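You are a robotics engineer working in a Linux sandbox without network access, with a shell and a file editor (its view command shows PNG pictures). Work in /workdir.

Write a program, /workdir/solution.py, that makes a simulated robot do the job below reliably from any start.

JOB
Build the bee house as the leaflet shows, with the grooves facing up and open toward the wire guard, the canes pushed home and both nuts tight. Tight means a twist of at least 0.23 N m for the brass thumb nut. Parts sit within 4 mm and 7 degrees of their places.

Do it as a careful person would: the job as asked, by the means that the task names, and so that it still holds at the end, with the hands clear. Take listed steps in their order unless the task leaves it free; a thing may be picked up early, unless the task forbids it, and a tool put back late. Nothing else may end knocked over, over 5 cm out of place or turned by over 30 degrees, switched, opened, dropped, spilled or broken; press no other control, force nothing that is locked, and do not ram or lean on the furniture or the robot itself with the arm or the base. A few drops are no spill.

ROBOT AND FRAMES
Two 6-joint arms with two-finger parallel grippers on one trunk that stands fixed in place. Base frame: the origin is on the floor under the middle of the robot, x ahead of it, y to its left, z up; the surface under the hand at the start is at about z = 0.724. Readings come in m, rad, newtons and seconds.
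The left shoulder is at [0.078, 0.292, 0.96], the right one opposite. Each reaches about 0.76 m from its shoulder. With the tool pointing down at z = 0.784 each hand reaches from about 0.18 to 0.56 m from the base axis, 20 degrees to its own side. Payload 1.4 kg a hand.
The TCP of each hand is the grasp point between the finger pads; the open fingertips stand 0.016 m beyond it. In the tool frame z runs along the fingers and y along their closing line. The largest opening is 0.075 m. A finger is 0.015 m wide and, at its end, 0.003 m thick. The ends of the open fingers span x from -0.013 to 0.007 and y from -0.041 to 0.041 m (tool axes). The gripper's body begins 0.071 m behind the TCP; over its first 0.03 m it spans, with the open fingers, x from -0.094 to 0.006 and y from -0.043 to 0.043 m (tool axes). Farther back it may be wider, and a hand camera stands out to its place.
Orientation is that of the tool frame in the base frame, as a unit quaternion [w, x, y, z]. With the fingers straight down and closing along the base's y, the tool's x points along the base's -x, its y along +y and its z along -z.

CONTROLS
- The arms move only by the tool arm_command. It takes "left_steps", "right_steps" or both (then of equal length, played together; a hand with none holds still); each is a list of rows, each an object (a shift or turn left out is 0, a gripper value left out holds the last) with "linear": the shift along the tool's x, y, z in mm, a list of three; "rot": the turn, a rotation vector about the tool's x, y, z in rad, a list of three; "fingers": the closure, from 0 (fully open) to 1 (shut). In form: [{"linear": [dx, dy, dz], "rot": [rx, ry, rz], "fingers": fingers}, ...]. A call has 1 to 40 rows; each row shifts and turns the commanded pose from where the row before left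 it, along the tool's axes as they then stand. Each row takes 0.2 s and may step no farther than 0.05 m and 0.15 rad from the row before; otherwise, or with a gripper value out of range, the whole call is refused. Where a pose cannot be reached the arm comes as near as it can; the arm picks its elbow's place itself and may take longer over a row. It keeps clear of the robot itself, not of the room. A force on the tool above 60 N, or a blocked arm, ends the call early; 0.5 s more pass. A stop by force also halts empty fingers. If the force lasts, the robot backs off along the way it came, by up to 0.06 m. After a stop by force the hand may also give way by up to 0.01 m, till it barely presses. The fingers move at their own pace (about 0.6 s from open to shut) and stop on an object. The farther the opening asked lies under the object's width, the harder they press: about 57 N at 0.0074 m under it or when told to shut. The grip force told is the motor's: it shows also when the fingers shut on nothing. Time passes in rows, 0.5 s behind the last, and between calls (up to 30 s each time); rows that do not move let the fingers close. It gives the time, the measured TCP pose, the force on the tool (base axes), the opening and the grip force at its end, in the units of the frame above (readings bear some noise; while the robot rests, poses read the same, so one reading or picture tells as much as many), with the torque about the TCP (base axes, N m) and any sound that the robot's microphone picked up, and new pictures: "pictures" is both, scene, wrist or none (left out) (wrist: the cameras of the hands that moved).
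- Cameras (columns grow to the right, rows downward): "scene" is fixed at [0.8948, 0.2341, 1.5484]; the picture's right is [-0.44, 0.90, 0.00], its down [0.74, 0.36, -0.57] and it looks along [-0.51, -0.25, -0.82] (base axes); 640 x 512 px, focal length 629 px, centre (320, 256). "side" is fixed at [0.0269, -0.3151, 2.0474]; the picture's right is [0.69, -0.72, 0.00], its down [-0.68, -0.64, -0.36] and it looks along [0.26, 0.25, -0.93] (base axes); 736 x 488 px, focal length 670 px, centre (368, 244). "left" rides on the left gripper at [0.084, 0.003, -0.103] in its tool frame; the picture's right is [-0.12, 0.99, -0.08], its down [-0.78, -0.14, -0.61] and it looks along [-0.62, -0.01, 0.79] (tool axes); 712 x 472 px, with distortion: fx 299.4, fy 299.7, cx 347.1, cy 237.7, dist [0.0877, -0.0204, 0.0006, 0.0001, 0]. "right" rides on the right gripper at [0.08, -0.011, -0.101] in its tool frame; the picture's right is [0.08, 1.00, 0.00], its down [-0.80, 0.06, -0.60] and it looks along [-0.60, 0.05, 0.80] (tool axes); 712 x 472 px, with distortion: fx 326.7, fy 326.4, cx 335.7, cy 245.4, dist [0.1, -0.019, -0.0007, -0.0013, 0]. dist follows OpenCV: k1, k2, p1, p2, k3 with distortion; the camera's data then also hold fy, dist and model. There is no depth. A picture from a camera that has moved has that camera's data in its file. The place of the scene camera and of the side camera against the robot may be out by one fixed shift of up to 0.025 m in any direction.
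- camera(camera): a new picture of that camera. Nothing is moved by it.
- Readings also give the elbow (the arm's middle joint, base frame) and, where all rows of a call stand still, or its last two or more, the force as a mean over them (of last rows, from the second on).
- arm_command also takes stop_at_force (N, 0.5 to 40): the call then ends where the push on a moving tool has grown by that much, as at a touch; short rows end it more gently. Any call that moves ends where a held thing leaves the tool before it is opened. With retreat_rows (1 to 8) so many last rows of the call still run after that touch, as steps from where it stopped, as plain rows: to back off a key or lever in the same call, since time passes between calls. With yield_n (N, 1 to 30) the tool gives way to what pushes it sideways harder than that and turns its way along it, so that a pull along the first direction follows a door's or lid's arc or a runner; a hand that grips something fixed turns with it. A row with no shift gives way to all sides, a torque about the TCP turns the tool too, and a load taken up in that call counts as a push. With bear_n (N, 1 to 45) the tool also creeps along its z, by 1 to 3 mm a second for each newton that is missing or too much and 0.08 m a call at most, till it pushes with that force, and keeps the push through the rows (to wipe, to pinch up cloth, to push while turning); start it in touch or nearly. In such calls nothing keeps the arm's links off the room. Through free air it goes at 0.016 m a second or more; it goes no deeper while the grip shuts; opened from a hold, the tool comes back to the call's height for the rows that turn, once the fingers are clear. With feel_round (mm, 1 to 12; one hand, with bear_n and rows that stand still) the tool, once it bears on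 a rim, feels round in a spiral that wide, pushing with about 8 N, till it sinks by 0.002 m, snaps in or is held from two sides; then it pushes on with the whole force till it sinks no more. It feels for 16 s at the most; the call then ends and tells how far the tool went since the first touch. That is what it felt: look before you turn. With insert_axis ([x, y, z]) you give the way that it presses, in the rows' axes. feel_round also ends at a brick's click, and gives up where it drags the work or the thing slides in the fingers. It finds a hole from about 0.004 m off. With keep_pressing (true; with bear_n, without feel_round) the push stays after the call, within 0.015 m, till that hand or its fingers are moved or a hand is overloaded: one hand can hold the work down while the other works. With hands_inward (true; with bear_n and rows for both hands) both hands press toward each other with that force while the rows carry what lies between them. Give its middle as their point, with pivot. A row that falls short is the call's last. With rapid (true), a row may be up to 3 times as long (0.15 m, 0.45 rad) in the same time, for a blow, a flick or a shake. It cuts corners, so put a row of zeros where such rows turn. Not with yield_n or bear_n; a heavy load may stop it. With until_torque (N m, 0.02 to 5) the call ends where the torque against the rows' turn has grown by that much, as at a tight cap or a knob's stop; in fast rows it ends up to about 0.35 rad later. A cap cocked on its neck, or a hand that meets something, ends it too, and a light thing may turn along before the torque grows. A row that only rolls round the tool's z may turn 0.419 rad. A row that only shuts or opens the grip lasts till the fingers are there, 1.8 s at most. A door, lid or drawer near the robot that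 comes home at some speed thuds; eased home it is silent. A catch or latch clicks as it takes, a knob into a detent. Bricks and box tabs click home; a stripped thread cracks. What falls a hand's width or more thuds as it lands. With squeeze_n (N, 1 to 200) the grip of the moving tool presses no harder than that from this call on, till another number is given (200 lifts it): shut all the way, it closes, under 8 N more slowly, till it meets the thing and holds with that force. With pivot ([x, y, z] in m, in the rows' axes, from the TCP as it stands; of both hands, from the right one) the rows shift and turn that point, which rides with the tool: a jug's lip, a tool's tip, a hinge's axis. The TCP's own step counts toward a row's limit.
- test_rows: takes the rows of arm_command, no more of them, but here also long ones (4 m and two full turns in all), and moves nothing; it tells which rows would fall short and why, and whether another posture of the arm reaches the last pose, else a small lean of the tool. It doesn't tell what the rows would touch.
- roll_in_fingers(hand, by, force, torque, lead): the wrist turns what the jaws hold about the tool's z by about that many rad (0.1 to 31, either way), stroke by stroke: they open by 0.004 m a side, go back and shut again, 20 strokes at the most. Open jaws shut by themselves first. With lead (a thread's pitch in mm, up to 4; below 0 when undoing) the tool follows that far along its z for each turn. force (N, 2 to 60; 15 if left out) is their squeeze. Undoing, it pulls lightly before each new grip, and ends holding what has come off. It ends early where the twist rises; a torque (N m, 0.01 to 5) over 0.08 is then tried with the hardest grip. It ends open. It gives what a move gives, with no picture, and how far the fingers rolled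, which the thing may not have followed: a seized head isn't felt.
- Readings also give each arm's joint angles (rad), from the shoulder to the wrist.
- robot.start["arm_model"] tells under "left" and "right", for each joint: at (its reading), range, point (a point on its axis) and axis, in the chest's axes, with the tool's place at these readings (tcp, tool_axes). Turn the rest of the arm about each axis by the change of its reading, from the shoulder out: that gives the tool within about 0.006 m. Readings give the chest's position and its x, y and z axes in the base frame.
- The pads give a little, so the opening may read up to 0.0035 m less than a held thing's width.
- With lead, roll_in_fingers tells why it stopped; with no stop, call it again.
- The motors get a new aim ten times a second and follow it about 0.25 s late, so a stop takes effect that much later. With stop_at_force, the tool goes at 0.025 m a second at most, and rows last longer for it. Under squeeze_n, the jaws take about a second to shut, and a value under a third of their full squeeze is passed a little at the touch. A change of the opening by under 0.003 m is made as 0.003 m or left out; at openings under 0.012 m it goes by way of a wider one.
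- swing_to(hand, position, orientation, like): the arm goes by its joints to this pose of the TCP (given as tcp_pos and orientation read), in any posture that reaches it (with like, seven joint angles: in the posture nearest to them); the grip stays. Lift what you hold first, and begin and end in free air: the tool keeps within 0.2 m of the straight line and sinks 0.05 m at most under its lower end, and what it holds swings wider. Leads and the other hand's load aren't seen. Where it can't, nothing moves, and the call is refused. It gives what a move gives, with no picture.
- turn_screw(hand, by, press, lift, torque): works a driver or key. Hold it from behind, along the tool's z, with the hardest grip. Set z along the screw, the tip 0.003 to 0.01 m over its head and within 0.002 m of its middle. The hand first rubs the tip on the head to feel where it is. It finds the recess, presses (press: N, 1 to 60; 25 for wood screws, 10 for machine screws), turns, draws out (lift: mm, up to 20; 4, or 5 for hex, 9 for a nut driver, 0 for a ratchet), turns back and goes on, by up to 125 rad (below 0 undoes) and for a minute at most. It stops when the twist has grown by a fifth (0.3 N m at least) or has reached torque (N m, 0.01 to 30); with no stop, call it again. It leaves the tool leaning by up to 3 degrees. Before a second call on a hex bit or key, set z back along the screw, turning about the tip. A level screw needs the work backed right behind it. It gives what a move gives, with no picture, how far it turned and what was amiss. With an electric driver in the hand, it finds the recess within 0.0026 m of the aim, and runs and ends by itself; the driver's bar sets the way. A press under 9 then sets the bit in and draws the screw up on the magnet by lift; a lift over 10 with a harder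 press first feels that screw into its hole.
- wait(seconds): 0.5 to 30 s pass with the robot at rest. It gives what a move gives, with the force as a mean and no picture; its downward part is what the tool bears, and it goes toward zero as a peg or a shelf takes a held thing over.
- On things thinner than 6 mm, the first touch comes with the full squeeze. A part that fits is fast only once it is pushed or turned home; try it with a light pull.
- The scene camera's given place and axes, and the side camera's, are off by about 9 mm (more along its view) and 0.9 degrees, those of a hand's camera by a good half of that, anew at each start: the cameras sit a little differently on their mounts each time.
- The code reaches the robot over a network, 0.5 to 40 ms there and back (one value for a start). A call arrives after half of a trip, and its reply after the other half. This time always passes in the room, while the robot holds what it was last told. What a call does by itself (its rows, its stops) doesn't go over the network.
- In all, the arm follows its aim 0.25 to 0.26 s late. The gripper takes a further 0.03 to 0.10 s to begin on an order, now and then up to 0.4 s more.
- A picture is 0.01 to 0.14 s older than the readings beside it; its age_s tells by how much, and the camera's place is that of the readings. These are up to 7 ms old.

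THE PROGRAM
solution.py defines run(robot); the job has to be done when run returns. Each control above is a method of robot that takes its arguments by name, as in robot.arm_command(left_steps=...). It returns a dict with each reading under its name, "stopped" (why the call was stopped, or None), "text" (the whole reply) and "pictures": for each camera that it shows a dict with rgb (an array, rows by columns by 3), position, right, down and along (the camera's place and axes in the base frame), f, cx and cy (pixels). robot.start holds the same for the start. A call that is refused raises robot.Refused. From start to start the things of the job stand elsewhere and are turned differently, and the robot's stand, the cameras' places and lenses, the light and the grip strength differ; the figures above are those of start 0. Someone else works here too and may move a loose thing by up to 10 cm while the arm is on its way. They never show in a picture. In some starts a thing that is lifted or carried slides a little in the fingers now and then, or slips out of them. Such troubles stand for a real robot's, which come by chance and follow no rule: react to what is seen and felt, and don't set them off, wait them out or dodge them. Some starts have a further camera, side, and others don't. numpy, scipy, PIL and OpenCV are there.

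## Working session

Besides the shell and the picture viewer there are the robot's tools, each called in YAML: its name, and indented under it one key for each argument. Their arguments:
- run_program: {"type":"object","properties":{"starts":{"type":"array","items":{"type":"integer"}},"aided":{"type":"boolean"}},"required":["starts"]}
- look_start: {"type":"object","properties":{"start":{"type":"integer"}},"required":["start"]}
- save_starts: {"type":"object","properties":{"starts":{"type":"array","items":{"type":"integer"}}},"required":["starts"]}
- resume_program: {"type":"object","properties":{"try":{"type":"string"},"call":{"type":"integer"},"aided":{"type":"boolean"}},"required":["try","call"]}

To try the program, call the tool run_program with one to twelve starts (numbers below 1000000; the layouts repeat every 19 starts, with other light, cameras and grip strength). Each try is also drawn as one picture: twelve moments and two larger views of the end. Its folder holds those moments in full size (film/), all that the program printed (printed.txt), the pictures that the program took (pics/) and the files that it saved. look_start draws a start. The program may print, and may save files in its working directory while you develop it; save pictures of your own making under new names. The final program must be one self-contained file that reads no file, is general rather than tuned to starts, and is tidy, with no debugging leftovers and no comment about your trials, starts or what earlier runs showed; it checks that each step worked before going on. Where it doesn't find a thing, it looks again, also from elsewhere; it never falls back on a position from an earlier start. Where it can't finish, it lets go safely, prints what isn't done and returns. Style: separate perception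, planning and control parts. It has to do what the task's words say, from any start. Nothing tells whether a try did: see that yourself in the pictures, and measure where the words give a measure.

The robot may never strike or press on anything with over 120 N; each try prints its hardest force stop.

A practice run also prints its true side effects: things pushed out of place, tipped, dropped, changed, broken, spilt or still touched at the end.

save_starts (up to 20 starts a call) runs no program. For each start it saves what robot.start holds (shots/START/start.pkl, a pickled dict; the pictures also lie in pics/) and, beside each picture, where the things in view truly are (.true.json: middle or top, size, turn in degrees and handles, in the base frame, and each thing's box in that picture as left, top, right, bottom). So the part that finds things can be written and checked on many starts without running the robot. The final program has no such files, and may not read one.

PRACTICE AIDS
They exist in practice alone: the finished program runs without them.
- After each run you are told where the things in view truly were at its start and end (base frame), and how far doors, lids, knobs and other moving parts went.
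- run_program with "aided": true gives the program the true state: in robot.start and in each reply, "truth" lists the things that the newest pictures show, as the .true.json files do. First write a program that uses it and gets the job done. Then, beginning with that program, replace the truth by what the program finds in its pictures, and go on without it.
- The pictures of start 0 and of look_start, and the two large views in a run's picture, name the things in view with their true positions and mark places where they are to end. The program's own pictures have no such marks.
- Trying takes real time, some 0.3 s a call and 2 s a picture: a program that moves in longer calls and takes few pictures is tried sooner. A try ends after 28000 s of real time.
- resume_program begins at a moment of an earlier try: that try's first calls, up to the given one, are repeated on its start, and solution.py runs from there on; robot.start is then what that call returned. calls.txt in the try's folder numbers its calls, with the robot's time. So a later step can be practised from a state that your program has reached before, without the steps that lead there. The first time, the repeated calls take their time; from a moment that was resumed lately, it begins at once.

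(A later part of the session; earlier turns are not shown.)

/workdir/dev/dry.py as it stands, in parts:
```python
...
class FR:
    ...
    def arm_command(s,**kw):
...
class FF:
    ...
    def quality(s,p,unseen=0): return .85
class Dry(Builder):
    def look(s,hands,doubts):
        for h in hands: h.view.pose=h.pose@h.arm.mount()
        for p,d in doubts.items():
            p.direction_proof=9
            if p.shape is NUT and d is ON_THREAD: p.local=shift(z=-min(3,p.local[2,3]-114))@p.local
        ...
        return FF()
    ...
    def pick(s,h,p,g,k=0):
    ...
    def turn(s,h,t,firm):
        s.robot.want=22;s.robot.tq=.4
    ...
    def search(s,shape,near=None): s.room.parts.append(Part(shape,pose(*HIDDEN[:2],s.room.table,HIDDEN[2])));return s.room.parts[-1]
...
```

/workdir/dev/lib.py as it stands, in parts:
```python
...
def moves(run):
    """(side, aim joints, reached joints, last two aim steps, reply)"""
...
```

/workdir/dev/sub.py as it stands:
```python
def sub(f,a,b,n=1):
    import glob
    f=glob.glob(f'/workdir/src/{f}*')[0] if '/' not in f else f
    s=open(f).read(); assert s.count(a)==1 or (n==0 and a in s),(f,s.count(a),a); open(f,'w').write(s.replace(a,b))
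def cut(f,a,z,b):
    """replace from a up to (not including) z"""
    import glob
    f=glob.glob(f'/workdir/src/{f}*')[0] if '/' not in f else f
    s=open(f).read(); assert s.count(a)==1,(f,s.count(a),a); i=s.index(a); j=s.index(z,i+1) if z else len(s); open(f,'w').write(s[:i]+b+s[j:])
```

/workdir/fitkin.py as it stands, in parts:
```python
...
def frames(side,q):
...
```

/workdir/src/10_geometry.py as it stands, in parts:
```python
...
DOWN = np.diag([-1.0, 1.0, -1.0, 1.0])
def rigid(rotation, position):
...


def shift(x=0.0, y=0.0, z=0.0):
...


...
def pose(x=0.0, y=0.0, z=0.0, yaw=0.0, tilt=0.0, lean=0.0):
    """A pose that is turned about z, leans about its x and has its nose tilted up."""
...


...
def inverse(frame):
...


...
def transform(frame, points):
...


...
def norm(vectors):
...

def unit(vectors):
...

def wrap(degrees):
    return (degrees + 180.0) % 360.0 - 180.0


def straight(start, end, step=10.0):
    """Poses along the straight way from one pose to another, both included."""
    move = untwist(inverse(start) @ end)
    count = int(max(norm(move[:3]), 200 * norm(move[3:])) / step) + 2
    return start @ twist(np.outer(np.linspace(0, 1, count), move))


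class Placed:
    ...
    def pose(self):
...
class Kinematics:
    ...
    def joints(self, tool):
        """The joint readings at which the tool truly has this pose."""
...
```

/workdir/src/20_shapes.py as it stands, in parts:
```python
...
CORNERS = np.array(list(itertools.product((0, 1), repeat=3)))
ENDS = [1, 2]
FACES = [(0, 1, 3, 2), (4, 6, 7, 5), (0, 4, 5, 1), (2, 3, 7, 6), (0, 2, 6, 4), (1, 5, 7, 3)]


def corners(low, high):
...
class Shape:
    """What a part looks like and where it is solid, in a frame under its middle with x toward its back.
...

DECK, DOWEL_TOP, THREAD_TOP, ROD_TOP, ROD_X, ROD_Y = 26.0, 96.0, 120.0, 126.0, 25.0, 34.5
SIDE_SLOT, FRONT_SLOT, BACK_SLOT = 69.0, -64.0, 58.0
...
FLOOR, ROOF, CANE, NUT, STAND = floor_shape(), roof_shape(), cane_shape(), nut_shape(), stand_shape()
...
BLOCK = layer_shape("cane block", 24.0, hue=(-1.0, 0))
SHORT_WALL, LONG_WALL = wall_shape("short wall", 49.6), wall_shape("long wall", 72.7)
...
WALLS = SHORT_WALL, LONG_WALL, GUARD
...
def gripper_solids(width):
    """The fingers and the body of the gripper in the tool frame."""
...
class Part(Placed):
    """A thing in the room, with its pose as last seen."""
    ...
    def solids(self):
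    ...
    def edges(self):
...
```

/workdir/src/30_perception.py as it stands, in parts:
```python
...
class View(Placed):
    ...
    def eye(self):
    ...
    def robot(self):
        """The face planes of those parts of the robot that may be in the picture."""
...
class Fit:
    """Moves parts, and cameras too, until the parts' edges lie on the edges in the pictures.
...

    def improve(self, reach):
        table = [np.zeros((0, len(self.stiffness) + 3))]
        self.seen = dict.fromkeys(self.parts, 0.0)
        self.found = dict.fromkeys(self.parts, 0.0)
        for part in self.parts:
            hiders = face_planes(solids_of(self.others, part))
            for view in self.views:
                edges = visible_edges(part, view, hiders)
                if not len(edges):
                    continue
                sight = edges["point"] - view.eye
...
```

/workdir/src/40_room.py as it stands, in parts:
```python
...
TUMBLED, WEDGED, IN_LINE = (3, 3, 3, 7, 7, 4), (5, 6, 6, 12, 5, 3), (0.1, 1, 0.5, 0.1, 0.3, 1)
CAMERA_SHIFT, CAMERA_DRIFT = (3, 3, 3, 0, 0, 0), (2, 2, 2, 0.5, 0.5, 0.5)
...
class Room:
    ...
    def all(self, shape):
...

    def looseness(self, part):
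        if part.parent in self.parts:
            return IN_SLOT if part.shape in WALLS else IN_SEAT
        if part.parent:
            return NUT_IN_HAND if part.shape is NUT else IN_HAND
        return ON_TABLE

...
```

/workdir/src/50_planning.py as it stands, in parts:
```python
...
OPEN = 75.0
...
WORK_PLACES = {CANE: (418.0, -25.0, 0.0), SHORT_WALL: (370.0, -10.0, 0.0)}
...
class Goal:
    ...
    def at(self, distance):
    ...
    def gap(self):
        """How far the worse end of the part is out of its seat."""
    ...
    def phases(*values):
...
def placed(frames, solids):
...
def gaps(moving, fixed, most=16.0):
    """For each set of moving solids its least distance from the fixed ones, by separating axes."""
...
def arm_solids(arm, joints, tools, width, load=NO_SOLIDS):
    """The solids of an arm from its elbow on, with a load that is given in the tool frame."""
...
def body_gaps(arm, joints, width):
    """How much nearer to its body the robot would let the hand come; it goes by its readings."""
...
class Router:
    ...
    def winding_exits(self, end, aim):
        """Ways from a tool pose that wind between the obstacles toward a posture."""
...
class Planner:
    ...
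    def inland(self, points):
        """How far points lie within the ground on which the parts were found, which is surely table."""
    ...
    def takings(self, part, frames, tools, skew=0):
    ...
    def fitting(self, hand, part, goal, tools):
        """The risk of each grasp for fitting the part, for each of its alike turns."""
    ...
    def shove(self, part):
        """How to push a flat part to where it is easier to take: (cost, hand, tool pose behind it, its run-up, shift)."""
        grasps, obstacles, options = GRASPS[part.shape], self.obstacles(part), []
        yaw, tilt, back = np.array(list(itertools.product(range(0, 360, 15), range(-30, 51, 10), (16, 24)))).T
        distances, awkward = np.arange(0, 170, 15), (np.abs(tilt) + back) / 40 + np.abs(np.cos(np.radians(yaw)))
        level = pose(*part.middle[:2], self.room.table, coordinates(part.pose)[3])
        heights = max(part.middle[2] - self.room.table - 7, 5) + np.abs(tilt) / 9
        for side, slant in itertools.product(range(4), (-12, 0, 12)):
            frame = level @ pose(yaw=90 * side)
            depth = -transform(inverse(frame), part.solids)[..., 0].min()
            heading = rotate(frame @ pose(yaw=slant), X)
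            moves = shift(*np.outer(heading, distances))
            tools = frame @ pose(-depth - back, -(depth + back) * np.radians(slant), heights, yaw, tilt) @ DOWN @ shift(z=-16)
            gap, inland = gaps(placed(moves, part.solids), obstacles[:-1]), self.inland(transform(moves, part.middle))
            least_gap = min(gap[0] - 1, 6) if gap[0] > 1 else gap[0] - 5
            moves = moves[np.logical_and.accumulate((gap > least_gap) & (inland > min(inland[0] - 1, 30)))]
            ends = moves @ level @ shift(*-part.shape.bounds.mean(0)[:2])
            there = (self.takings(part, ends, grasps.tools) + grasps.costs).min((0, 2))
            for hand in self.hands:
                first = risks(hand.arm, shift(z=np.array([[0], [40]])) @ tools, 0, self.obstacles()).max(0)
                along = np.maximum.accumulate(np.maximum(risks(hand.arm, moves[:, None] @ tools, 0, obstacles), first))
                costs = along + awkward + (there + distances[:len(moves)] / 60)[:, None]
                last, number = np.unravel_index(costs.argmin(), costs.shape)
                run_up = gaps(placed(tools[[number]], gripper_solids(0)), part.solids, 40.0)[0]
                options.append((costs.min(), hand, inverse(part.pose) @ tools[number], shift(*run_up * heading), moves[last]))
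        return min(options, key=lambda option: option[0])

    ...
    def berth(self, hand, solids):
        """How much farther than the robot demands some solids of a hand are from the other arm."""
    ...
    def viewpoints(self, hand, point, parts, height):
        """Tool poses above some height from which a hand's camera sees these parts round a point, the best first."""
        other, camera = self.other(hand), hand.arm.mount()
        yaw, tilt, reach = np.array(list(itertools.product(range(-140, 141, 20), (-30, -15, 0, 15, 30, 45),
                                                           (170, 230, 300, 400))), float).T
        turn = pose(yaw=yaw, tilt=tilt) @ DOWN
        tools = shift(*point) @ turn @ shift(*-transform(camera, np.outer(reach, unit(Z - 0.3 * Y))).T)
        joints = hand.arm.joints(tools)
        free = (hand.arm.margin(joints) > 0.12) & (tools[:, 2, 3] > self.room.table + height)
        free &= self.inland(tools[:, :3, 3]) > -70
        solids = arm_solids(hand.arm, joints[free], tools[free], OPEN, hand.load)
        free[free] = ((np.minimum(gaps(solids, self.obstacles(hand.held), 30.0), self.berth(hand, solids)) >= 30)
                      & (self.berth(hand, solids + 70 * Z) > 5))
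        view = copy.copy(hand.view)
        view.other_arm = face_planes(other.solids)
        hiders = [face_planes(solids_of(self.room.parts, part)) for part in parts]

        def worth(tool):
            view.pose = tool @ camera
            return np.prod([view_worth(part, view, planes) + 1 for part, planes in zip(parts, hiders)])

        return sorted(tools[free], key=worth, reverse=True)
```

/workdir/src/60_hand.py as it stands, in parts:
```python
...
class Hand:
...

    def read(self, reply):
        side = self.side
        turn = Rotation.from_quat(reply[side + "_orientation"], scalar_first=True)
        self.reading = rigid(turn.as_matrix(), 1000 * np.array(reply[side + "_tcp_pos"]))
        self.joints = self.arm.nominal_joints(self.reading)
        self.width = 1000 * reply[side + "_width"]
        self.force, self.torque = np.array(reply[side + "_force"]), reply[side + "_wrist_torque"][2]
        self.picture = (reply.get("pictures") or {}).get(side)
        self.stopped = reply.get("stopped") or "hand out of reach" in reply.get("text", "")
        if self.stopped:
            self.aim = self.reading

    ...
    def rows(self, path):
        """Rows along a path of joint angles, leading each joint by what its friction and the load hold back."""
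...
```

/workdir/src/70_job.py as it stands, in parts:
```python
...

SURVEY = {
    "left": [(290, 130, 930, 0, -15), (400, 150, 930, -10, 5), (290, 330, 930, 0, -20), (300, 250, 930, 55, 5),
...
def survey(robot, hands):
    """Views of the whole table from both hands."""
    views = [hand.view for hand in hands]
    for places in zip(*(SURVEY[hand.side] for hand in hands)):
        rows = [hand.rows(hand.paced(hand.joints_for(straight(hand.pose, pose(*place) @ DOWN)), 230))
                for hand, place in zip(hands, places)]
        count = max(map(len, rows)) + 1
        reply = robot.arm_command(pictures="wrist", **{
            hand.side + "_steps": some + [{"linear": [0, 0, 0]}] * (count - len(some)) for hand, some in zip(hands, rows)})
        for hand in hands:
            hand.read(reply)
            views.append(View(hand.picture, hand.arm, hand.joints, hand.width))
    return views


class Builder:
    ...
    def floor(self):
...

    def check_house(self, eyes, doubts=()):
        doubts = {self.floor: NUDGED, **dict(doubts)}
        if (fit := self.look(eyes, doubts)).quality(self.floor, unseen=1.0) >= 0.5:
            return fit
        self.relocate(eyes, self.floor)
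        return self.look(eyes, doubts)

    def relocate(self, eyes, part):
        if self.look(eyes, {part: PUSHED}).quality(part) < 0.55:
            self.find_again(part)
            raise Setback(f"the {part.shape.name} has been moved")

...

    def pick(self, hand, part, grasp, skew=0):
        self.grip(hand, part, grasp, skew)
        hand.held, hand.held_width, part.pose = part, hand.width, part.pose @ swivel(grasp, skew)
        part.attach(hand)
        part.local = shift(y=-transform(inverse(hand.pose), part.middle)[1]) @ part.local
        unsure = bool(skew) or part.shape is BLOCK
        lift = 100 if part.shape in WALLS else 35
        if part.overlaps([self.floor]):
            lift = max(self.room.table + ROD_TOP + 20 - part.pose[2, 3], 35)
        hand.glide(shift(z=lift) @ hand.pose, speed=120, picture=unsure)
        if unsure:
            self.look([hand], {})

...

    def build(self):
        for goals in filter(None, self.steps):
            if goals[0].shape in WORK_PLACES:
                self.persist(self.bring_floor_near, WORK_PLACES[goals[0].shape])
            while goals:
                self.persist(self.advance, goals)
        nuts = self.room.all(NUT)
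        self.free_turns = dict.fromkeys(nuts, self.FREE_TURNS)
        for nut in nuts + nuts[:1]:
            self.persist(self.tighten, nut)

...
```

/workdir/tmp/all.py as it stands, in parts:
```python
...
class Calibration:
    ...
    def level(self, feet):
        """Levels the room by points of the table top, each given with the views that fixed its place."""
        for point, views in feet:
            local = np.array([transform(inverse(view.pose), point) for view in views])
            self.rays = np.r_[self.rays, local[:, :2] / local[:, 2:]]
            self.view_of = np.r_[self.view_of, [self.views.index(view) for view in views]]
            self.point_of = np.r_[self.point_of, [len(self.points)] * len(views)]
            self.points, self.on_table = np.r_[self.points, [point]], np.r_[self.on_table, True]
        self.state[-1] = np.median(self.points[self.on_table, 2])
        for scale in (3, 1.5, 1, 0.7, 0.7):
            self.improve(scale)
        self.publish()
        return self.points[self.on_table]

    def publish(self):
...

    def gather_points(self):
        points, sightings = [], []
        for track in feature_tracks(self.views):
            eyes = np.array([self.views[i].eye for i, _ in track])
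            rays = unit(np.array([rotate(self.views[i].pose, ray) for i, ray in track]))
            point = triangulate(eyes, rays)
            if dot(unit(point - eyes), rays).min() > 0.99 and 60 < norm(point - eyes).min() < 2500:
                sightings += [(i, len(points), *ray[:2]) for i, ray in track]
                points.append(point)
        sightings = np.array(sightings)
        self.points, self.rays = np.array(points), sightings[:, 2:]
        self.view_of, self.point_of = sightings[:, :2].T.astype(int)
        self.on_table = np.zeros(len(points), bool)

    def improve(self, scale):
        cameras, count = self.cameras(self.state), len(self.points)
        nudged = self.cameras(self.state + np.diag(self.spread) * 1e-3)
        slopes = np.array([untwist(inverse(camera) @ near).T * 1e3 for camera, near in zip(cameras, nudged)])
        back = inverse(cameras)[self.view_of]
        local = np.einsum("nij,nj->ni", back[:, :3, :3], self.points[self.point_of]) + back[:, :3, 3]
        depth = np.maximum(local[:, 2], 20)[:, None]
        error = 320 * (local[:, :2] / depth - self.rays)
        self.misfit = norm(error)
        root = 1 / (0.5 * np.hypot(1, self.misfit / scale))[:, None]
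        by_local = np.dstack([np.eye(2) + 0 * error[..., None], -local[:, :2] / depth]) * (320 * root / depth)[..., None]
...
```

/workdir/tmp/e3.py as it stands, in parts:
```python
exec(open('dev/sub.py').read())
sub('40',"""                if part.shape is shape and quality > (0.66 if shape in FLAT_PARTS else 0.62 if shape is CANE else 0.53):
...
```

```bash
cd /workdir && awk 'length>120 && !/^ *trace/ {print substr(FILENAME,5,2)":"FNR":"$0}' src/*.py; grep -n "wrap(" dev/*.py tmp/dry* 2>/dev/null | head -3
```

```text
20:312:    turned = Shape(shape.name, np.median(edges["point"][upper & (np.abs(edges["tangent"][:, 2]) < 0.1), 2]), hue=shape.hue)
30:230:            weighted = rows.T * (weights / (1 + ((errors + rows @ step) / scale) ** 2) ** 2 / np.maximum(scale, 0.8) ** 2)
35:53:            arm.bracket = rigid(Rotation.from_matrix(brackets[:, :3, :3]).mean().as_matrix(), brackets[:, :3, 3].mean(0))
35:116:        by_local = np.dstack([np.eye(2) + 0 * error[..., None], -local[:, :2] / depth]) * (320 * root / depth)[..., None]
40:179:        """Searches some views for one more part: at some guesses, on the table and on the house, if need be also slanted."""
40:214:        turns = [np.eye(4)] + [guess.shape.half_turn] * (guess.shape.symmetry == 1 and guess.shape not in (BLOCK, STAND))
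40:221:        sequels = [Part(CANE, part.pose @ shift(x)) for x in (-70, 70) if part.shape is CANE and fit.quality(part) > 0.5]
40:222:        excess = [Fit([sequel], fit.views, self.parts, {sequel: IN_LINE}, (1, 0.5)).quality(sequel) - 0.3 for sequel in sequels]
40:269:        fit = Fit(parts, views, self.parts, spreads | dict.fromkeys(views, CAMERA_DRIFT), (2.5, 1.5, 1, 0.5, 0.5), priors)
50:36:        return shift(self.bow * (distance / self.clear) ** 3) @ shift(*np.multiply.outer(self.way_out, distance)) @ self.seat
50:49:            if norm(miss - np.outer(along, self.way_out)).mean() < 8 and -4 < along.max() < self.gates[-1] - 2 and not part.face:
50:92:        return (shift(0, phases(1, 1, 0.7, 0.2, 0) * (search[0] + 2.5 * sway), phases(1, 0.7, 0.2, 0, 0) * (search[1] + 2.5))
50:96:        corner = pose(end + np.sign(end) * phases(-12, -12, 7, 5, 0), phases(1, 1, 0.3, 0.5, 0) * (search[0] + 5 * sway),
50:99:    aside = 0.6 * np.r_[search, 0] + np.outer(min(attempt, 1) * phases(1, 1, 1, 0.3, 0) * sway, np.cross(2.5 * Z, forward))
50:233:        gap = np.min([gaps(solids, self.obstacles), self.planner.berth(self.hand, solids), body_gaps(self.arm, joints, self.width)], 0)
50:256:            steps = joints[-1] + np.r_[np.zeros((1, 6)), 0.07 * unit(self.planner.chance.normal(size=(60, 6))) / self.LEVERS]
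50:284:            out, back = (self.joined([*self.straight_exits(end, via[:3, 3], 3), *self.winding_exits(end, aim)], [aim[None]], 3)
50:304:        x, y, z, tilt = np.array(list(itertools.product((170, 230, 290), (200, 270, 340), (990, 1060), (-30, -15, 0)))).T
50:345:        free = (self.inland(solids).min((1, 2)) > -12) & (self.inland(frames[:, :3, 3]) > 20) & (part.shape not in WALLS)
50:406:        """The goal that suits the part in a hand best, and where to put it down first for a new grasp or a closer look."""
50:409:        options = [(self.fitting(hand, part, goal, grasp).min() + doubt + 4 * self.setbacks * self.chance.random(), goal, None)
50:449:        """How to push a flat part to where it is easier to take: (cost, hand, tool pose behind it, its run-up, shift)."""
50:460:            tools = frame @ pose(-depth - back, -(depth + back) * np.radians(slant), heights, yaw, tilt) @ DOWN @ shift(z=-16)
50:472:                options.append((costs.min(), hand, inverse(part.pose) @ tools[number], shift(*run_up * heading), moves[last]))
50:498:        vias = start + self.chance.uniform((-220, -70, -25), (0, 70, 25), (500, 3)) * self.chance.random((500, 1)) ** 0.3
50:507:        costs = (np.exp(-gap / 4).mean(1) * 10 + np.exp(-gap.min(1) / 3) * 3 + np.maximum(55 - self.inland(ways).min(1), 0) / 3
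50:516:        house = transform(shift(*WORK_PLACES[SHORT_WALL][:2], self.room.table), corners((-95, -125, 0), (125, 125, 140)))
50:519:        costs = now[:, None] + self.takings(part, spots, grasps.tools) + self.REGRASP * (np.arange(len(spots)) > 0)[:, None]
50:532:        along = np.array([risks(hand.arm, frames[:, None] @ grasps.tools, grasps.opening, others) for hand in self.hands])
70:23:            hand.side + "_steps": some + [{"linear": [0, 0, 0]}] * (count - len(some)) for hand, some in zip(hands, rows)})
70:71:        near = self.planner.berth(hand, arm_solids(hand.arm, hand.arm.joints(tool), tool, OPEN, hand.load)[None])[0] < 30
70:100:        seats = [floor.pose @ goal.at(distance) for floor in self.room.all(FLOOR) for goal in goals if goal.shape is shape
70:103:            ghosts = [Part(shape, pose(*place + offset, self.room.table)) for offset in itertools.product((-70, 0, 70), repeat=2)]
```

```bash
cd /workdir && cat > tmp/e4.py <<'E'
exec(open('dev/sub.py').read())
cut('10',"def wrap(degrees):","def straight(","")
sub('20','''    turned = Shape(shape.name, np.median(edges["point"][upper & (np.abs(edges["tangent"][:, 2]) < 0.1), 2]), hue=shape.hue)
''','''    level = np.median(edges["point"][upper & (np.abs(edges["tangent"][:, 2]) < 0.1), 2])
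    turned = Shape(shape.name, level, hue=shape.hue)
''')
sub('20',"ENDS = [1, 2]\nFACES = [(0, 1, 3, 2), (4, 6, 7, 5), (0, 4, 5, 1), (2, 3, 7, 6), (0, 2, 6, 4), (1, 5, 7, 3)]\n",
 "FACES = [(0, 1, 3, 2), (4, 6, 7, 5), (0, 4, 5, 1), (2, 3, 7, 6), (0, 2, 6, 4), (1, 5, 7, 3)]\nENDS = [1, 2]  # the resting poses in which a shape's x points up or down\n")
sub('20',"DECK, DOWEL_TOP, THREAD_TOP,","# The measures of the house, in the frame of its floor.\nDECK, DOWEL_TOP, THREAD_TOP,")
sub('30','''            weighted = rows.T * (weights / (1 + ((errors + rows @ step) / scale) ** 2) ** 2 / np.maximum(scale, 0.8) ** 2)
            self.covariance = np.linalg.inv(weighted @ rows + np.diag(self.stiffness))
            step = -self.covariance @ (weighted @ errors + self.stiffness * moved)
''','''            robust = weights / (1 + ((errors + rows @ step) / scale) ** 2) ** 2
            weighted = rows.T * (robust / np.maximum(scale, 0.8) ** 2)
            covariance = np.linalg.inv(weighted @ rows + np.diag(self.stiffness))
            step = -covariance @ (weighted @ errors + self.stiffness * moved)
''')
sub('30',"    def improve(self, reach):\n",'    def improve(self, reach):\n        """Matches the edges within a reach (mm) and takes one robust least-squares step."""\n')
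sub('35','''            arm.bracket = rigid(Rotation.from_matrix(brackets[:, :3, :3]).mean().as_matrix(), brackets[:, :3, 3].mean(0))
''','''            turn = Rotation.from_matrix(brackets[:, :3, :3]).mean()
            arm.bracket = rigid(turn.as_matrix(), brackets[:, :3, 3].mean(0))
''')
sub('35',"-local[:, :2] / depth]) * (320 * root / depth)[..., None]\n","-local[:, :2] / depth])\n        by_local *= (320 * root / depth)[..., None]\n")
sub('35',"        return self.points[self.on_table]\n","")
sub('35',"    def gather_points(self):\n",'    def gather_points(self):\n        """Triangulates the features that several views share."""\n')
sub('35',"    def improve(self, scale):\n",'    def improve(self, scale):\n        """Takes one Gauss-Newton step, in which misfits beyond the scale (px) count less."""\n')
sub('40','"""Searches some views for one more part: at some guesses, on the table and on the house, if need be also slanted."""','"""Searches some views for one more part: at some guesses, on the table and on the house, perhaps slanted."""')
sub('40','''        turns = [np.eye(4)] + [guess.shape.half_turn] * (guess.shape.symmetry == 1 and guess.shape not in (BLOCK, STAND))
''','''        has_front = guess.shape.symmetry == 1 and guess.shape not in (BLOCK, STAND)
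        turns = [np.eye(4)] + [guess.shape.half_turn] * has_front
''')
cut('40',"        sequels = [Part(CANE","    def looseness",'''        quality = fit.quality(part)
        if part.shape is not CANE or quality < 0.5:
            return quality
        run_on = max(Fit([sequel], fit.views, self.parts, {sequel: IN_LINE}, (1, 0.5)).quality(sequel)
                     for sequel in (Part(CANE, part.pose @ shift(x)) for x in (-70, 70)))
        return quality - 0.7 * max(run_on - 0.3, 0)

''')
sub('40','''        fit = Fit(parts, views, self.parts, spreads | dict.fromkeys(views, CAMERA_DRIFT), (2.5, 1.5, 1, 0.5, 0.5), priors)
''','''        cameras = dict.fromkeys(views, CAMERA_DRIFT)
        fit = Fit(parts, views, self.parts, spreads | cameras, (2.5, 1.5, 1, 0.5, 0.5), priors)
''')
sub('50','''        return shift(self.bow * (distance / self.clear) ** 3) @ shift(*np.multiply.outer(self.way_out, distance)) @ self.seat
''','''        aside = shift(self.bow * (distance / self.clear) ** 3)
        return aside @ shift(*np.multiply.outer(self.way_out, distance)) @ self.seat
''')
sub('50','''            if norm(miss - np.outer(along, self.way_out)).mean() < 8 and''','''            across = norm(miss - np.outer(along, self.way_out))
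            if across.mean() < 8 and''')
sub('50','''        return (shift(0, phases(1, 1, 0.7, 0.2, 0) * (search[0] + 2.5 * sway), phases(1, 0.7, 0.2, 0, 0) * (search[1] + 2.5))
                @ goal.at(gate - phases(-3, 6, 9, 13, 14)))
''','''        y, z = phases(1, 1, 0.7, 0.2, 0) * (search[0] + 2.5 * sway), phases(1, 0.7, 0.2, 0, 0) * (search[1] + 2.5)
        return shift(0, y, z) @ goal.at(gate - phases(-3, 6, 9, 13, 14))
''')
sub('50','''        corner = pose(end + np.sign(end) * phases(-12, -12, 7, 5, 0), phases(1, 1, 0.3, 0.5, 0) * (search[0] + 5 * sway),
                      tilt=phases(1, 1, 1, 0, 0) * -380 / end)
''','''        x, y = np.sign(end) * phases(-12, -12, 7, 5, 0), phases(1, 1, 0.3, 0.5, 0) * (search[0] + 5 * sway)
        corner = pose(end + x, y, tilt=phases(1, 1, 1, 0, 0) * -380 / end)
''')
sub('50','''    aside = 0.6 * np.r_[search, 0] + np.outer(min(attempt, 1) * phases(1, 1, 1, 0.3, 0) * sway, np.cross(2.5 * Z, forward))
''','''    sway *= min(attempt, 1) * phases(1, 1, 1, 0.3, 0)
    aside = 0.6 * np.r_[search, 0] + np.outer(sway, np.cross(2.5 * Z, forward))
''')
sub('50',"self.planner.berth(self.hand, solids), body_gaps(self.arm, joints, self.width)], 0)","self.planner.berth(self.hand, solids),\n                      body_gaps(self.arm, joints, self.width)], 0)")
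sub('50','''            steps = joints[-1] + np.r_[np.zeros((1, 6)), 0.07 * unit(self.planner.chance.normal(size=(60, 6))) / self.LEVERS]
''','''            headings = unit(self.planner.chance.normal(size=(60, 6)))
            steps = joints[-1] + np.r_[np.zeros((1, 6)), 0.07 * headings / self.LEVERS]
''')
sub('50','''*self.winding_exits(end, aim)], [aim[None]], 3)
                         for end in ends)''','''*self.winding_exits(end, aim)],
                                     [aim[None]], 3) for end in ends)''')
sub('10',"def straight(",'''def combinations(*choices):
    """One array for each list of choices; together they hold every combination."""
    return np.array(list(itertools.product(*choices)), float).T


def straight(''')
import re,glob
f=glob.glob('src/50*')[0];s=open(f).read()
s=s.replace('''np.array(list(itertools.product(range(-140, 141, 20), (-30, -15, 0, 15, 30, 45),
                                                           (170, 230, 300, 400))), float).T''','combinations(range(-140, 141, 20), (-30, -15, 0, 15, 30, 45), (170, 230, 300, 400))')
s,n=re.subn(r'np\.array\(list\(itertools\.product\((.*)\)\)\)\.T',r'combinations(\1)',s);print(n);open(f,'w').write(s)
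sub('50','''        free = (self.inland(solids).min((1, 2)) > -12) & (self.inland(frames[:, :3, 3]) > 20) & (part.shape not in WALLS)
''','''        free = (self.inland(solids).min((1, 2)) > -12) & (self.inland(frames[:, :3, 3]) > 20)
        free &= part.shape not in WALLS
''')
sub('50','"""The goal that suits the part in a hand best, and where to put it down first for a new grasp or a closer look."""','"""The goal that suits a held part best, and where to put it down first for a new grasp or a closer look."""')
sub('50','''        options = [(self.fitting(hand, part, goal, grasp).min() + doubt + 4 * self.setbacks * self.chance.random(), goal, None)
                   for goal in goals if goal.shape is part.shape]''','''        options = [(self.fitting(hand, part, goal, grasp).min() + doubt + 4 * self.setbacks * self.chance.random(),
                    goal, None) for goal in goals if goal.shape is part.shape]''')
sub('50','"""How to push a flat part to where it is easier to take: (cost, hand, tool pose behind it, its run-up, shift)."""','"""How to push a part to where it is easier to take: (cost, hand, tool pose behind it, its run-up, shift)."""')
sub('50','''            tools = frame @ pose(-depth - back, -(depth + back) * np.radians(slant), heights, yaw, tilt) @ DOWN @ shift(z=-16)
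''','''            tips = frame @ pose(-depth - back, -(depth + back) * np.radians(slant), heights, yaw, tilt)
            tools = tips @ DOWN @ shift(z=-16)
''')
sub('50','''                run_up = gaps(placed(tools[[number]], gripper_solids(0)), part.solids, 40.0)[0]
                options.append((costs.min(), hand, inverse(part.pose) @ tools[number], shift(*run_up * heading), moves[last]))
''','''                run_up = shift(*gaps(placed(tools[[number]], gripper_solids(0)), part.solids, 40.0) * heading)
                options.append((costs.min(), hand, inverse(part.pose) @ tools[number], run_up, moves[last]))
''')
sub('50','''        vias = start + self.chance.uniform((-220, -70, -25), (0, 70, 25), (500, 3)) * self.chance.random((500, 1)) ** 0.3
''','''        detours = self.chance.uniform((-220, -70, -25), (0, 70, 25), (500, 3))
        vias = start + detours * self.chance.random((500, 1)) ** 0.3
''')
sub('50','''        costs = (np.exp(-gap / 4).mean(1) * 10 + np.exp(-gap.min(1) / 3) * 3 + np.maximum(55 - self.inland(ways).min(1), 0) / 3
                 + norm(misses) ** 2 + norm(np.diff(ways, axis=1)).sum(1) / 80)''','''        costs = (np.exp(-gap / 4).mean(1) * 10 + np.exp(-gap.min(1) / 3) * 3 + norm(misses) ** 2
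                 + np.maximum(55 - self.inland(ways).min(1), 0) / 3 + norm(np.diff(ways, axis=1)).sum(1) / 80)''')
sub('50','''        house = transform(shift(*WORK_PLACES[SHORT_WALL][:2], self.room.table), corners((-95, -125, 0), (125, 125, 140)))
''','''        house = corners((-95, -125, 0), (125, 125, 140)) + (*WORK_PLACES[SHORT_WALL][:2], self.room.table)
''')
sub('50','''        costs = now[:, None] + self.takings(part, spots, grasps.tools) + self.REGRASP * (np.arange(len(spots)) > 0)[:, None]
''','''        costs = now[:, None] + self.takings(part, spots, grasps.tools)
        costs[:, 1:] += self.REGRASP
''')
sub('50',"grasps.opening, others) for hand in self.hands])","grasps.opening, others)\n                          for hand in self.hands])")
sub('70','''        reply = robot.arm_command(pictures="wrist", **{
            hand.side + "_steps": some + [{"linear": [0, 0, 0]}] * (count - len(some)) for hand, some in zip(hands, rows)})
''','''        left, right = (some + [{"linear": [0, 0, 0]}] * (count - len(some)) for some in rows)
        reply = robot.arm_command(left_steps=left, right_steps=right, pictures="wrist")
''')
sub('70','''        near = self.planner.berth(hand, arm_solids(hand.arm, hand.arm.joints(tool), tool, OPEN, hand.load)[None])[0] < 30
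''','''        solids = arm_solids(hand.arm, hand.arm.joints(tool), tool, OPEN, hand.load)
        near = self.planner.berth(hand, solids[None])[0] < 30
''')
sub('70','''        seats = [floor.pose @ goal.at(distance) for floor in self.room.all(FLOOR) for goal in goals if goal.shape is shape
                 for distance in np.arange(0, goal.gates[0], 8)]''','''        seats = [floor.pose @ goal.at(distance) for floor in self.room.all(FLOOR)
                 for goal in goals if goal.shape is shape for distance in np.arange(0, goal.gates[0], 8)]''')
sub('70',"self.room.table)) for offset in itertools.product((-70, 0, 70), repeat=2)]","self.room.table))\n                      for offset in itertools.product((-70, 0, 70), repeat=2)]")
sub('70',"    def pick(self, hand, part, grasp, skew=0):\n",'    def pick(self, hand, part, grasp, skew=0):\n        """Grips a part and lifts it clear of what it rests in."""\n')
sub('70',"    def build(self):\n",'    def build(self):\n        """Follows the leaflet; the first nut is tightened once more after the second."""\n')
sub('70',"    def check_house(self, eyes, doubts=()):\n",'    def check_house(self, eyes, doubts=()):\n        """Looks at the house with some hands, and finds it again if it has been moved."""\n')
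sub('70',"    def relocate(self, eyes, part):\n",'    def relocate(self, eyes, part):\n        """Seeks a part more widely in new pictures, and then all over the table."""\n')
sub('70',"SURVEY = {","# The tool poses (x, y, z, yaw, tilt) from which the hands first look over the table.\nSURVEY = {")
sub('60',"    def read(self, reply):\n",'    def read(self, reply):\n        """Takes this hand\'s readings and picture from a reply of the robot."""\n')
E
python3 tmp/e4.py && ./mk && python3 tmp/lint.py | head -8 && grep -n "combinations(" src/*.py | cut -c1-170; cat dev/dry.py | head -60
```

```text
4
2466 solution.py
nodoc floor_shape 12
nodoc layer_shape 13
nodoc nut_shape 10
lines>120 0 max 120
['# Geometry: poses and the kinematics of the arms', '# The errors, six of each: joint offsets, joint sag per N m, twist of the shoulder, twist of the camera.', '# Shapes: the parts of the kit and the gripper', "ENDS = [1, 2]  # the resting poses in which a shape's x points up or down", 'self.luck = luck  # the share of its edges that a picture may confirm by chance', '# The measures of the house, in the frame of its floor.', '# Perception: pictures, edge fitting and searching', "# Perception: calibration of both arms from the room's texture", '# Perception: the things on the table', '# How far a thing may be from where it is thought to be (mm and degrees, in its own frame).', "# Planning: the leaflet's steps, grasps and free paths", '# Where the house should stand (x, y, yaw) so that the hands reach it from the step with this part on.', '# Control: the hands', '# Control: the job', '# The tool poses (x, y, z, yaw, tilt) from which the hands first look over the table.', 'PATIENCE = 7  # setbacks that one step may have', 'FREE_TURNS = 4.5  # turns that a nut surely runs before it meets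 the roof', 'TIGHT = 0.36  # N m as the wrist reads it, with room for the friction of its joint']
src/10_geometry.py:97:def combinations(*choices):
src/20_shapes.py:80:        for i, j in itertools.combinations(range(8), 2):
src/35_calibration.py:16:    for i, j in itertools.combinations(range(len(views)), 2):
src/50_planning.py:309:        x, y, z, tilt = combinations((170, 230, 290), (200, 270, 340), (990, 1060), (-30, -15, 0))
src/50_planning.py:457:        yaw, tilt, back = combinations(range(0, 360, 15), range(-30, 51, 10), (16, 24))
src/50_planning.py:486:            lean, yaw, tilt = combinations((15, 25), (-90, 90), (0, 20, 40))
src/50_planning.py:489:            x, yaw, tilt = combinations((0, -38, 38), range(0, 360, 30), (0, 15, 30))
src/50_planning.py:576:        yaw, tilt, reach = combinations(range(-140, 141, 20), (-30, -15, 0, 15, 30, 45), (170, 230, 300, 400))
exec(open('dev/lib.py').read())
import traceback
def save(b): pass
class FR:
    class Refused(Exception): pass
    def __init__(s,b): s.b=b;s.aim={h.side:h.reading for h in b.hands};s.w={h.side:75. for h in b.hands};s.n=0;s.want=0;s.tq=0
    def arm_command(s,**kw):
        s.n+=1;r={}
        for h in s.b.hands:
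            k=h.side
            for row in kw.get(k+'_steps',[]):
                s.aim[k]=s.aim[k]@twist(np.r_[row.get('linear',[0,0,0]),row.get('rot',[0,0,0])].astype(float))
                if 'fingers' in row: s.w[k]=max(75*(1-row['fingers']),s.want)
            q=h.arm.nominal_joints(s.aim[k])-h.lead
            if h.held: q=q-(h.pressing(q,Z*h.held.shape.weight)-q)
            T=h.arm.nominal_tool(np.clip(q,h.arm.LOW,h.arm.HIGH))
            r.update({k+'_orientation':Rotation.from_matrix(T[:3,:3]).as_quat(scalar_first=True),k+'_tcp_pos':T[:3,3]/1000,k+'_width':s.w[k]/1000,k+'_force':[0,0,0],k+'_wrist_torque':[0,0,s.tq]})
        return r
import collections
class FF:
    found=collections.defaultdict(lambda:80);seen=collections.defaultdict(lambda:100)
    def quality(s,p,unseen=0): return .85
class Dry(Builder):
    def look(s,hands,doubts):
        for h in hands: h.view.pose=h.pose@h.arm.mount()
        for p,d in doubts.items():
            p.direction_proof=9
            if p.shape is NUT and d is ON_THREAD: p.local=shift(z=-min(3,p.local[2,3]-114))@p.local
            elif not p.parent: p.local=p.local@pose(*s.rng.normal(size=2)*.7,0,s.rng.normal()*.3)
        return FF()
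    def grip(s,h,p,g,k=0):
        s.robot.want=grasps_on(p.shape,p.face).width-1
        try: super().grip(h,p,g,k)
        finally: s.robot.want=0
    def pick(s,h,p,g,k=0):
        super().pick(h,p,g,k);p.local=p.local@pose(*s.rng.normal(size=6)*((1.5,.3,1,.5,1,.5) if p.shape is not NUT else (.5,.5,1,0,0,0)))
    def turn(s,h,t,firm):
        s.robot.want=22;s.robot.tq=.4
        try: return super().turn(h,t,firm)
        finally: s.robot.want=0
    def bring_floor_near(s,place):
        super().bring_floor_near(place);s.floor.local=shift(*s.rng.normal(size=2)*(8,2))@s.floor.local@pose(yaw=s.rng.normal()*2);OUT.append('@%d,%d,%d'%tuple(coordinates(s.floor.pose)[[0,1,3]]))
    def search(s,shape,near=None): s.room.parts.append(Part(shape,pose(*HIDDEN[:2],s.room.table,HIDDEN[2])));return s.room.parts[-1]
def trace(*a):
    k=a[0].strip()
    if k=='PLAN': OUT.append(''.join(x[0] for x in a[1].split()).upper()+a[2][0]+(f'({a[3]:.0f})' if a[3]>6 else ''))
    elif k=='SETBACK': OUT.append('!!'+str(a[1]))
    elif k=='clearing' and a[1]: OUT.append(f'clear{a[2]:.0f}')
    elif k in('slide','stroke'): OUT.append(k if k=='stroke' else f'{a[1]}{a[3]:.0f}')
    elif k=='floor path' and a[3]<0: OUT.append(f'gap{a[3]:.0f}')
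    elif k=='nut' and OUT[-1]!=f'n{a[1][0]}{a[2]}': OUT.append(f'n{a[1][0]}{a[2]}')
if __name__=='__main__':
  for arg in sys.argv[1:]:
    s=int(arg)%19;b=loadb(f'tmp/b{s}.pkl');b.__class__=Dry;b.rng=np.random.default_rng(int(arg));b.planner.chance=np.random.default_rng(int(arg));b.robot=FR(b);b.steps=leaflet_steps();b.planner.ground=Planner(b.room,b.hands).ground;OUT=[];t=time.time()
    if s==11: u=[u for u in truth(11) if 'dark' in u['name'] and u['centre'][1]<-.4][0];HIDDEN=(u['centre'][0]*1000-17,u['centre'][1]*1000+2,u['yaw']+90)
    for h in b.hands: h.robot=b.robot;h.aim=h.reading
    try: b.build();b.withdraw();res='OK'
    except Setback as e:
        res='FAIL';src=open('dev/rec.py').read();_pk=pickle;Rec=FR;exec(src[src.index('class _P('):src.index('def save(')]);b.__class__=Builder;_P(open(f'tmp/f{s}.pkl','wb')).dump(b)
    except Exception: res='CRASH '+traceback.format_exc(-2)
```

```bash
cd /workdir && ./mk full && wc -l solution.py && python3 tmp/lint.py; (time ./dry 2 11) 2>&1 | tail -30
```

```text
2565 solution.py
2565 solution.py
nodoc floor_shape 12
nodoc layer_shape 13
nodoc nut_shape 10
nodoc main 9
unused local trace_look px 2516
unused local trace_look sh 2516
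nodoc trace_look 10
unused arg save name
unused def resumed 2557
unused def persistent_id 2540
unused arg persistent_id s
unused def persistent_load 2550
unused arg persistent_load s
unused import os
lines>120 13 max 243
['# Geometry: poses and the kinematics of the arms', '# The errors, six of each: joint offsets, joint sag per N m, twist of the shoulder, twist of the camera.', '# Shapes: the parts of the kit and the gripper', "ENDS = [1, 2]  # the resting poses in which a shape's x points up or down", 'self.luck = luck  # the share of its edges that a picture may confirm by chance', '# The measures of the house, in the frame of its floor.', '# Perception: pictures, edge fitting and searching', "# Perception: calibration of both arms from the room's texture", '# Perception: the things on the table', '# How far a thing may be from where it is thought to be (mm and degrees, in its own frame).', "# Planning: the leaflet's steps, grasps and free paths", '# Where the house should stand (x, y, yaw) so that the hands reach it from the step with this part on.', '# Control: the hands', '# Control: the job', '# The tool poses (x, y, z, yaw, tilt) from which the hands first look over the table.', 'PATIENCE = 7  # setbacks that one step may have', 'FREE_TURNS = 4.5  # turns that a nut surely runs before it meets the roof', 'TIGHT = 0.36  # N m as the wrist reads it, with room for the friction of its joint']
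                                                  ^^^^^^^
    self.pass_gate(hand, goal, gate, eyes)
    trace("   fed", attempt, lag_behind(way[-1]), _offset(self, part, goal)[1], hand.force)
    ~~~~~~~~~~~~~~^^^^^^^^^^^^^^^^^^^^^^^^
  File "/workdir/src/70_job.py", line 255, in pass_gate
  File "/workdir/src/70_job.py", line 321, in fit
NameError: name '_offset' is not defined
2 CRASH Traceback (most recent call last):
 7 1s DTr
 8 1s PTl
11 CRASH Traceback (most recent call last):

real	0m1.478s
user	0m2.276s
sys	0m0.139s
```

```bash
cd /workdir && cat dry; cat mk; grep -n "_offset" -r dev src | head; sed -n 1,60p dev/dry.py
```

```text
#!/bin/bash
cd /workdir; export OMP_NUM_THREADS=1 OPENBLAS_NUM_THREADS=1
echo "$@" | tr ' ' '\n' | xargs -P2 -n1 ./py dev/dry.py > tmp/dry.txt 2>&1; sort -n tmp/dry.txt | uniq | cut -c1-260 | tail -40
#!/bin/bash
cd /workdir; if [ -z "$1" ]; then cat src/*.py | grep -v -E '^\s*(trace|trace_look|save)\(' > solution.py; else (cat src/*.py | sed 's/^def run(robot)/def main(robot)/'; cat dev/rec.py dev/$1.py) > solution.py; fi; python3 -m py_compile solution.py && wc -l solution.py
dev/rec.py:22:def _offset(b,part,goal):
src/70_job.py:255:            trace("   fed", attempt, lag_behind(way[-1]), _offset(self, part, goal)[1], hand.force)
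src/70_job.py:325:        trace("   release", distance, *_offset(self, part, goal), hand.force)
exec(open('dev/lib.py').read())
import traceback
def save(b): pass
class FR:
    class Refused(Exception): pass
    def __init__(s,b): s.b=b;s.aim={h.side:h.reading for h in b.hands};s.w={h.side:75. for h in b.hands};s.n=0;s.want=0;s.tq=0
    def arm_command(s,**kw):
        s.n+=1;r={}
        for h in s.b.hands:
            k=h.side
            for row in kw.get(k+'_steps',[]):
                s.aim[k]=s.aim[k]@twist(np.r_[row.get('linear',[0,0,0]),row.get('rot',[0,0,0])].astype(float))
                if 'fingers' in row: s.w[k]=max(75*(1-row['fingers']),s.want)
            q=h.arm.nominal_joints(s.aim[k])-h.lead
            if h.held: q=q-(h.pressing(q,Z*h.held.shape.weight)-q)
            T=h.arm.nominal_tool(np.clip(q,h.arm.LOW,h.arm.HIGH))
            r.update({k+'_orientation':Rotation.from_matrix(T[:3,:3]).as_quat(scalar_first=True),k+'_tcp_pos':T[:3,3]/1000,k+'_width':s.w[k]/1000,k+'_force':[0,0,0],k+'_wrist_torque':[0,0,s.tq]})
        return r
import collections
class FF:
    found=collections.defaultdict(lambda:80);seen=collections.defaultdict(lambda:100)
    def quality(s,p,unseen=0): return .85
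class Dry(Builder):
    def look(s,hands,doubts):
        for h in hands: h.view.pose=h.pose@h.arm.mount()
        for p,d in doubts.items():
            p.direction_proof=9
            if p.shape is NUT and d is ON_THREAD: p.local=shift(z=-min(3,p.local[2,3]-114))@p.local
            elif not p.parent: p.local=p.local@pose(*s.rng.normal(size=2)*.7,0,s.rng.normal()*.3)
        return FF()
    def grip(s,h,p,g,k=0):
        s.robot.want=grasps_on(p.shape,p.face).width-1
        try: super().grip(h,p,g,k)
        finally: s.robot.want=0
    def pick(s,h,p,g,k=0):
        super().pick(h,p,g,k);p.local=p.local@pose(*s.rng.normal(size=6)*((1.5,.3,1,.5,1,.5) if p.shape is not NUT else (.5,.5,1,0,0,0)))
    def turn(s,h,t,firm):
        s.robot.want=22;s.robot.tq=.4
        try: return super().turn(h,t,firm)
        finally: s.robot.want=0
    def bring_floor_near(s,place):
        super().bring_floor_near(place);s.floor.local=shift(*s.rng.normal(size=2)*(8,2))@s.floor.local@pose(yaw=s.rng.normal()*2);OUT.append('@%d,%d,%d'%tuple(coordinates(s.floor.pose)[[0,1,3]]))
    def search(s,shape,near=None): s.room.parts.append(Part(shape,pose(*HIDDEN[:2],s.room.table,HIDDEN[2])));return s.room.parts[-1]
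def trace(*a):
    k=a[0].strip()
    if k=='PLAN': OUT.append(''.join(x[0] for x in a[1].split()).upper()+a[2][0]+(f'({a[3]:.0f})' if a[3]>6 else ''))
    elif k=='SETBACK': OUT.append('!!'+str(a[1]))
    elif k=='clearing' and a[1]: OUT.append(f'clear{a[2]:.0f}')
    elif k in('slide','stroke'): OUT.append(k if k=='stroke' else f'{a[1]}{a[3]:.0f}')
    elif k=='floor path' and a[3]<0: OUT.append(f'gap{a[3]:.0f}')
    elif k=='nut' and OUT[-1]!=f'n{a[1][0]}{a[2]}': OUT.append(f'n{a[1][0]}{a[2]}')
if __name__=='__main__':
  for arg in sys.argv[1:]:
    s=int(arg)%19;b=loadb(f'tmp/b{s}.pkl');b.__class__=Dry;b.rng=np.random.default_rng(int(arg));b.planner.chance=np.random.default_rng(int(arg));b.robot=FR(b);b.steps=leaflet_steps();b.planner.ground=Planner(b.room,b.hands).ground;OUT=[];t=time.time()
    if s==11: u=[u for u in truth(11) if 'dark' in u['name'] and u['centre'][1]<-.4][0];HIDDEN=(u['centre'][0]*1000-17,u['centre'][1]*1000+2,u['yaw']+90)
    for h in b.hands: h.robot=b.robot;h.aim=h.reading
    try: b.build();b.withdraw();res='OK'
    except Setback as e:
        res='FAIL';src=open('dev/rec.py').read();_pk=pickle;Rec=FR;exec(src[src.index('class _P('):src.index('def save(')]);b.__class__=Builder;_P(open(f'tmp/f{s}.pkl','wb')).dump(b)
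    except Exception: res='CRASH '+traceback.format_exc(-2)
```

```bash
cd /workdir && sed -i 's/^def save(b): pass/def save(b): pass\ndef _offset(*a): return (0,0)/' dev/dry.py && (time ./dry 2 11) 2>&1 | tail -30
```

```text
2 OK 344 55s PTl DTl PTr(9) PTl DTr(9) DTr PTr(9) PTl DTl(9) DTr CBr CBl(8) CBl stroke @424,-12,2 Clx4 stroke @364,-5,2 SWrx3 WGr LWr Rl Nlx2 nr30 nl31 nr30
11 OK 376 119s DTr PTl(9) PTr DTr PTr(10) PTr PTr(27) shove3 PTr(9) PTr DTl(inf) shove8 DTr(17) DTl CBrx2 stroke @421,-101,-8 Clx4 stroke @396,-89,-11 SWrx3 WGr LWr Rl(7) Rr Nl(7) Nr Nl(8) Nr nr29

real	1m59.002s
user	2m49.669s
sys	0m3.653s
```

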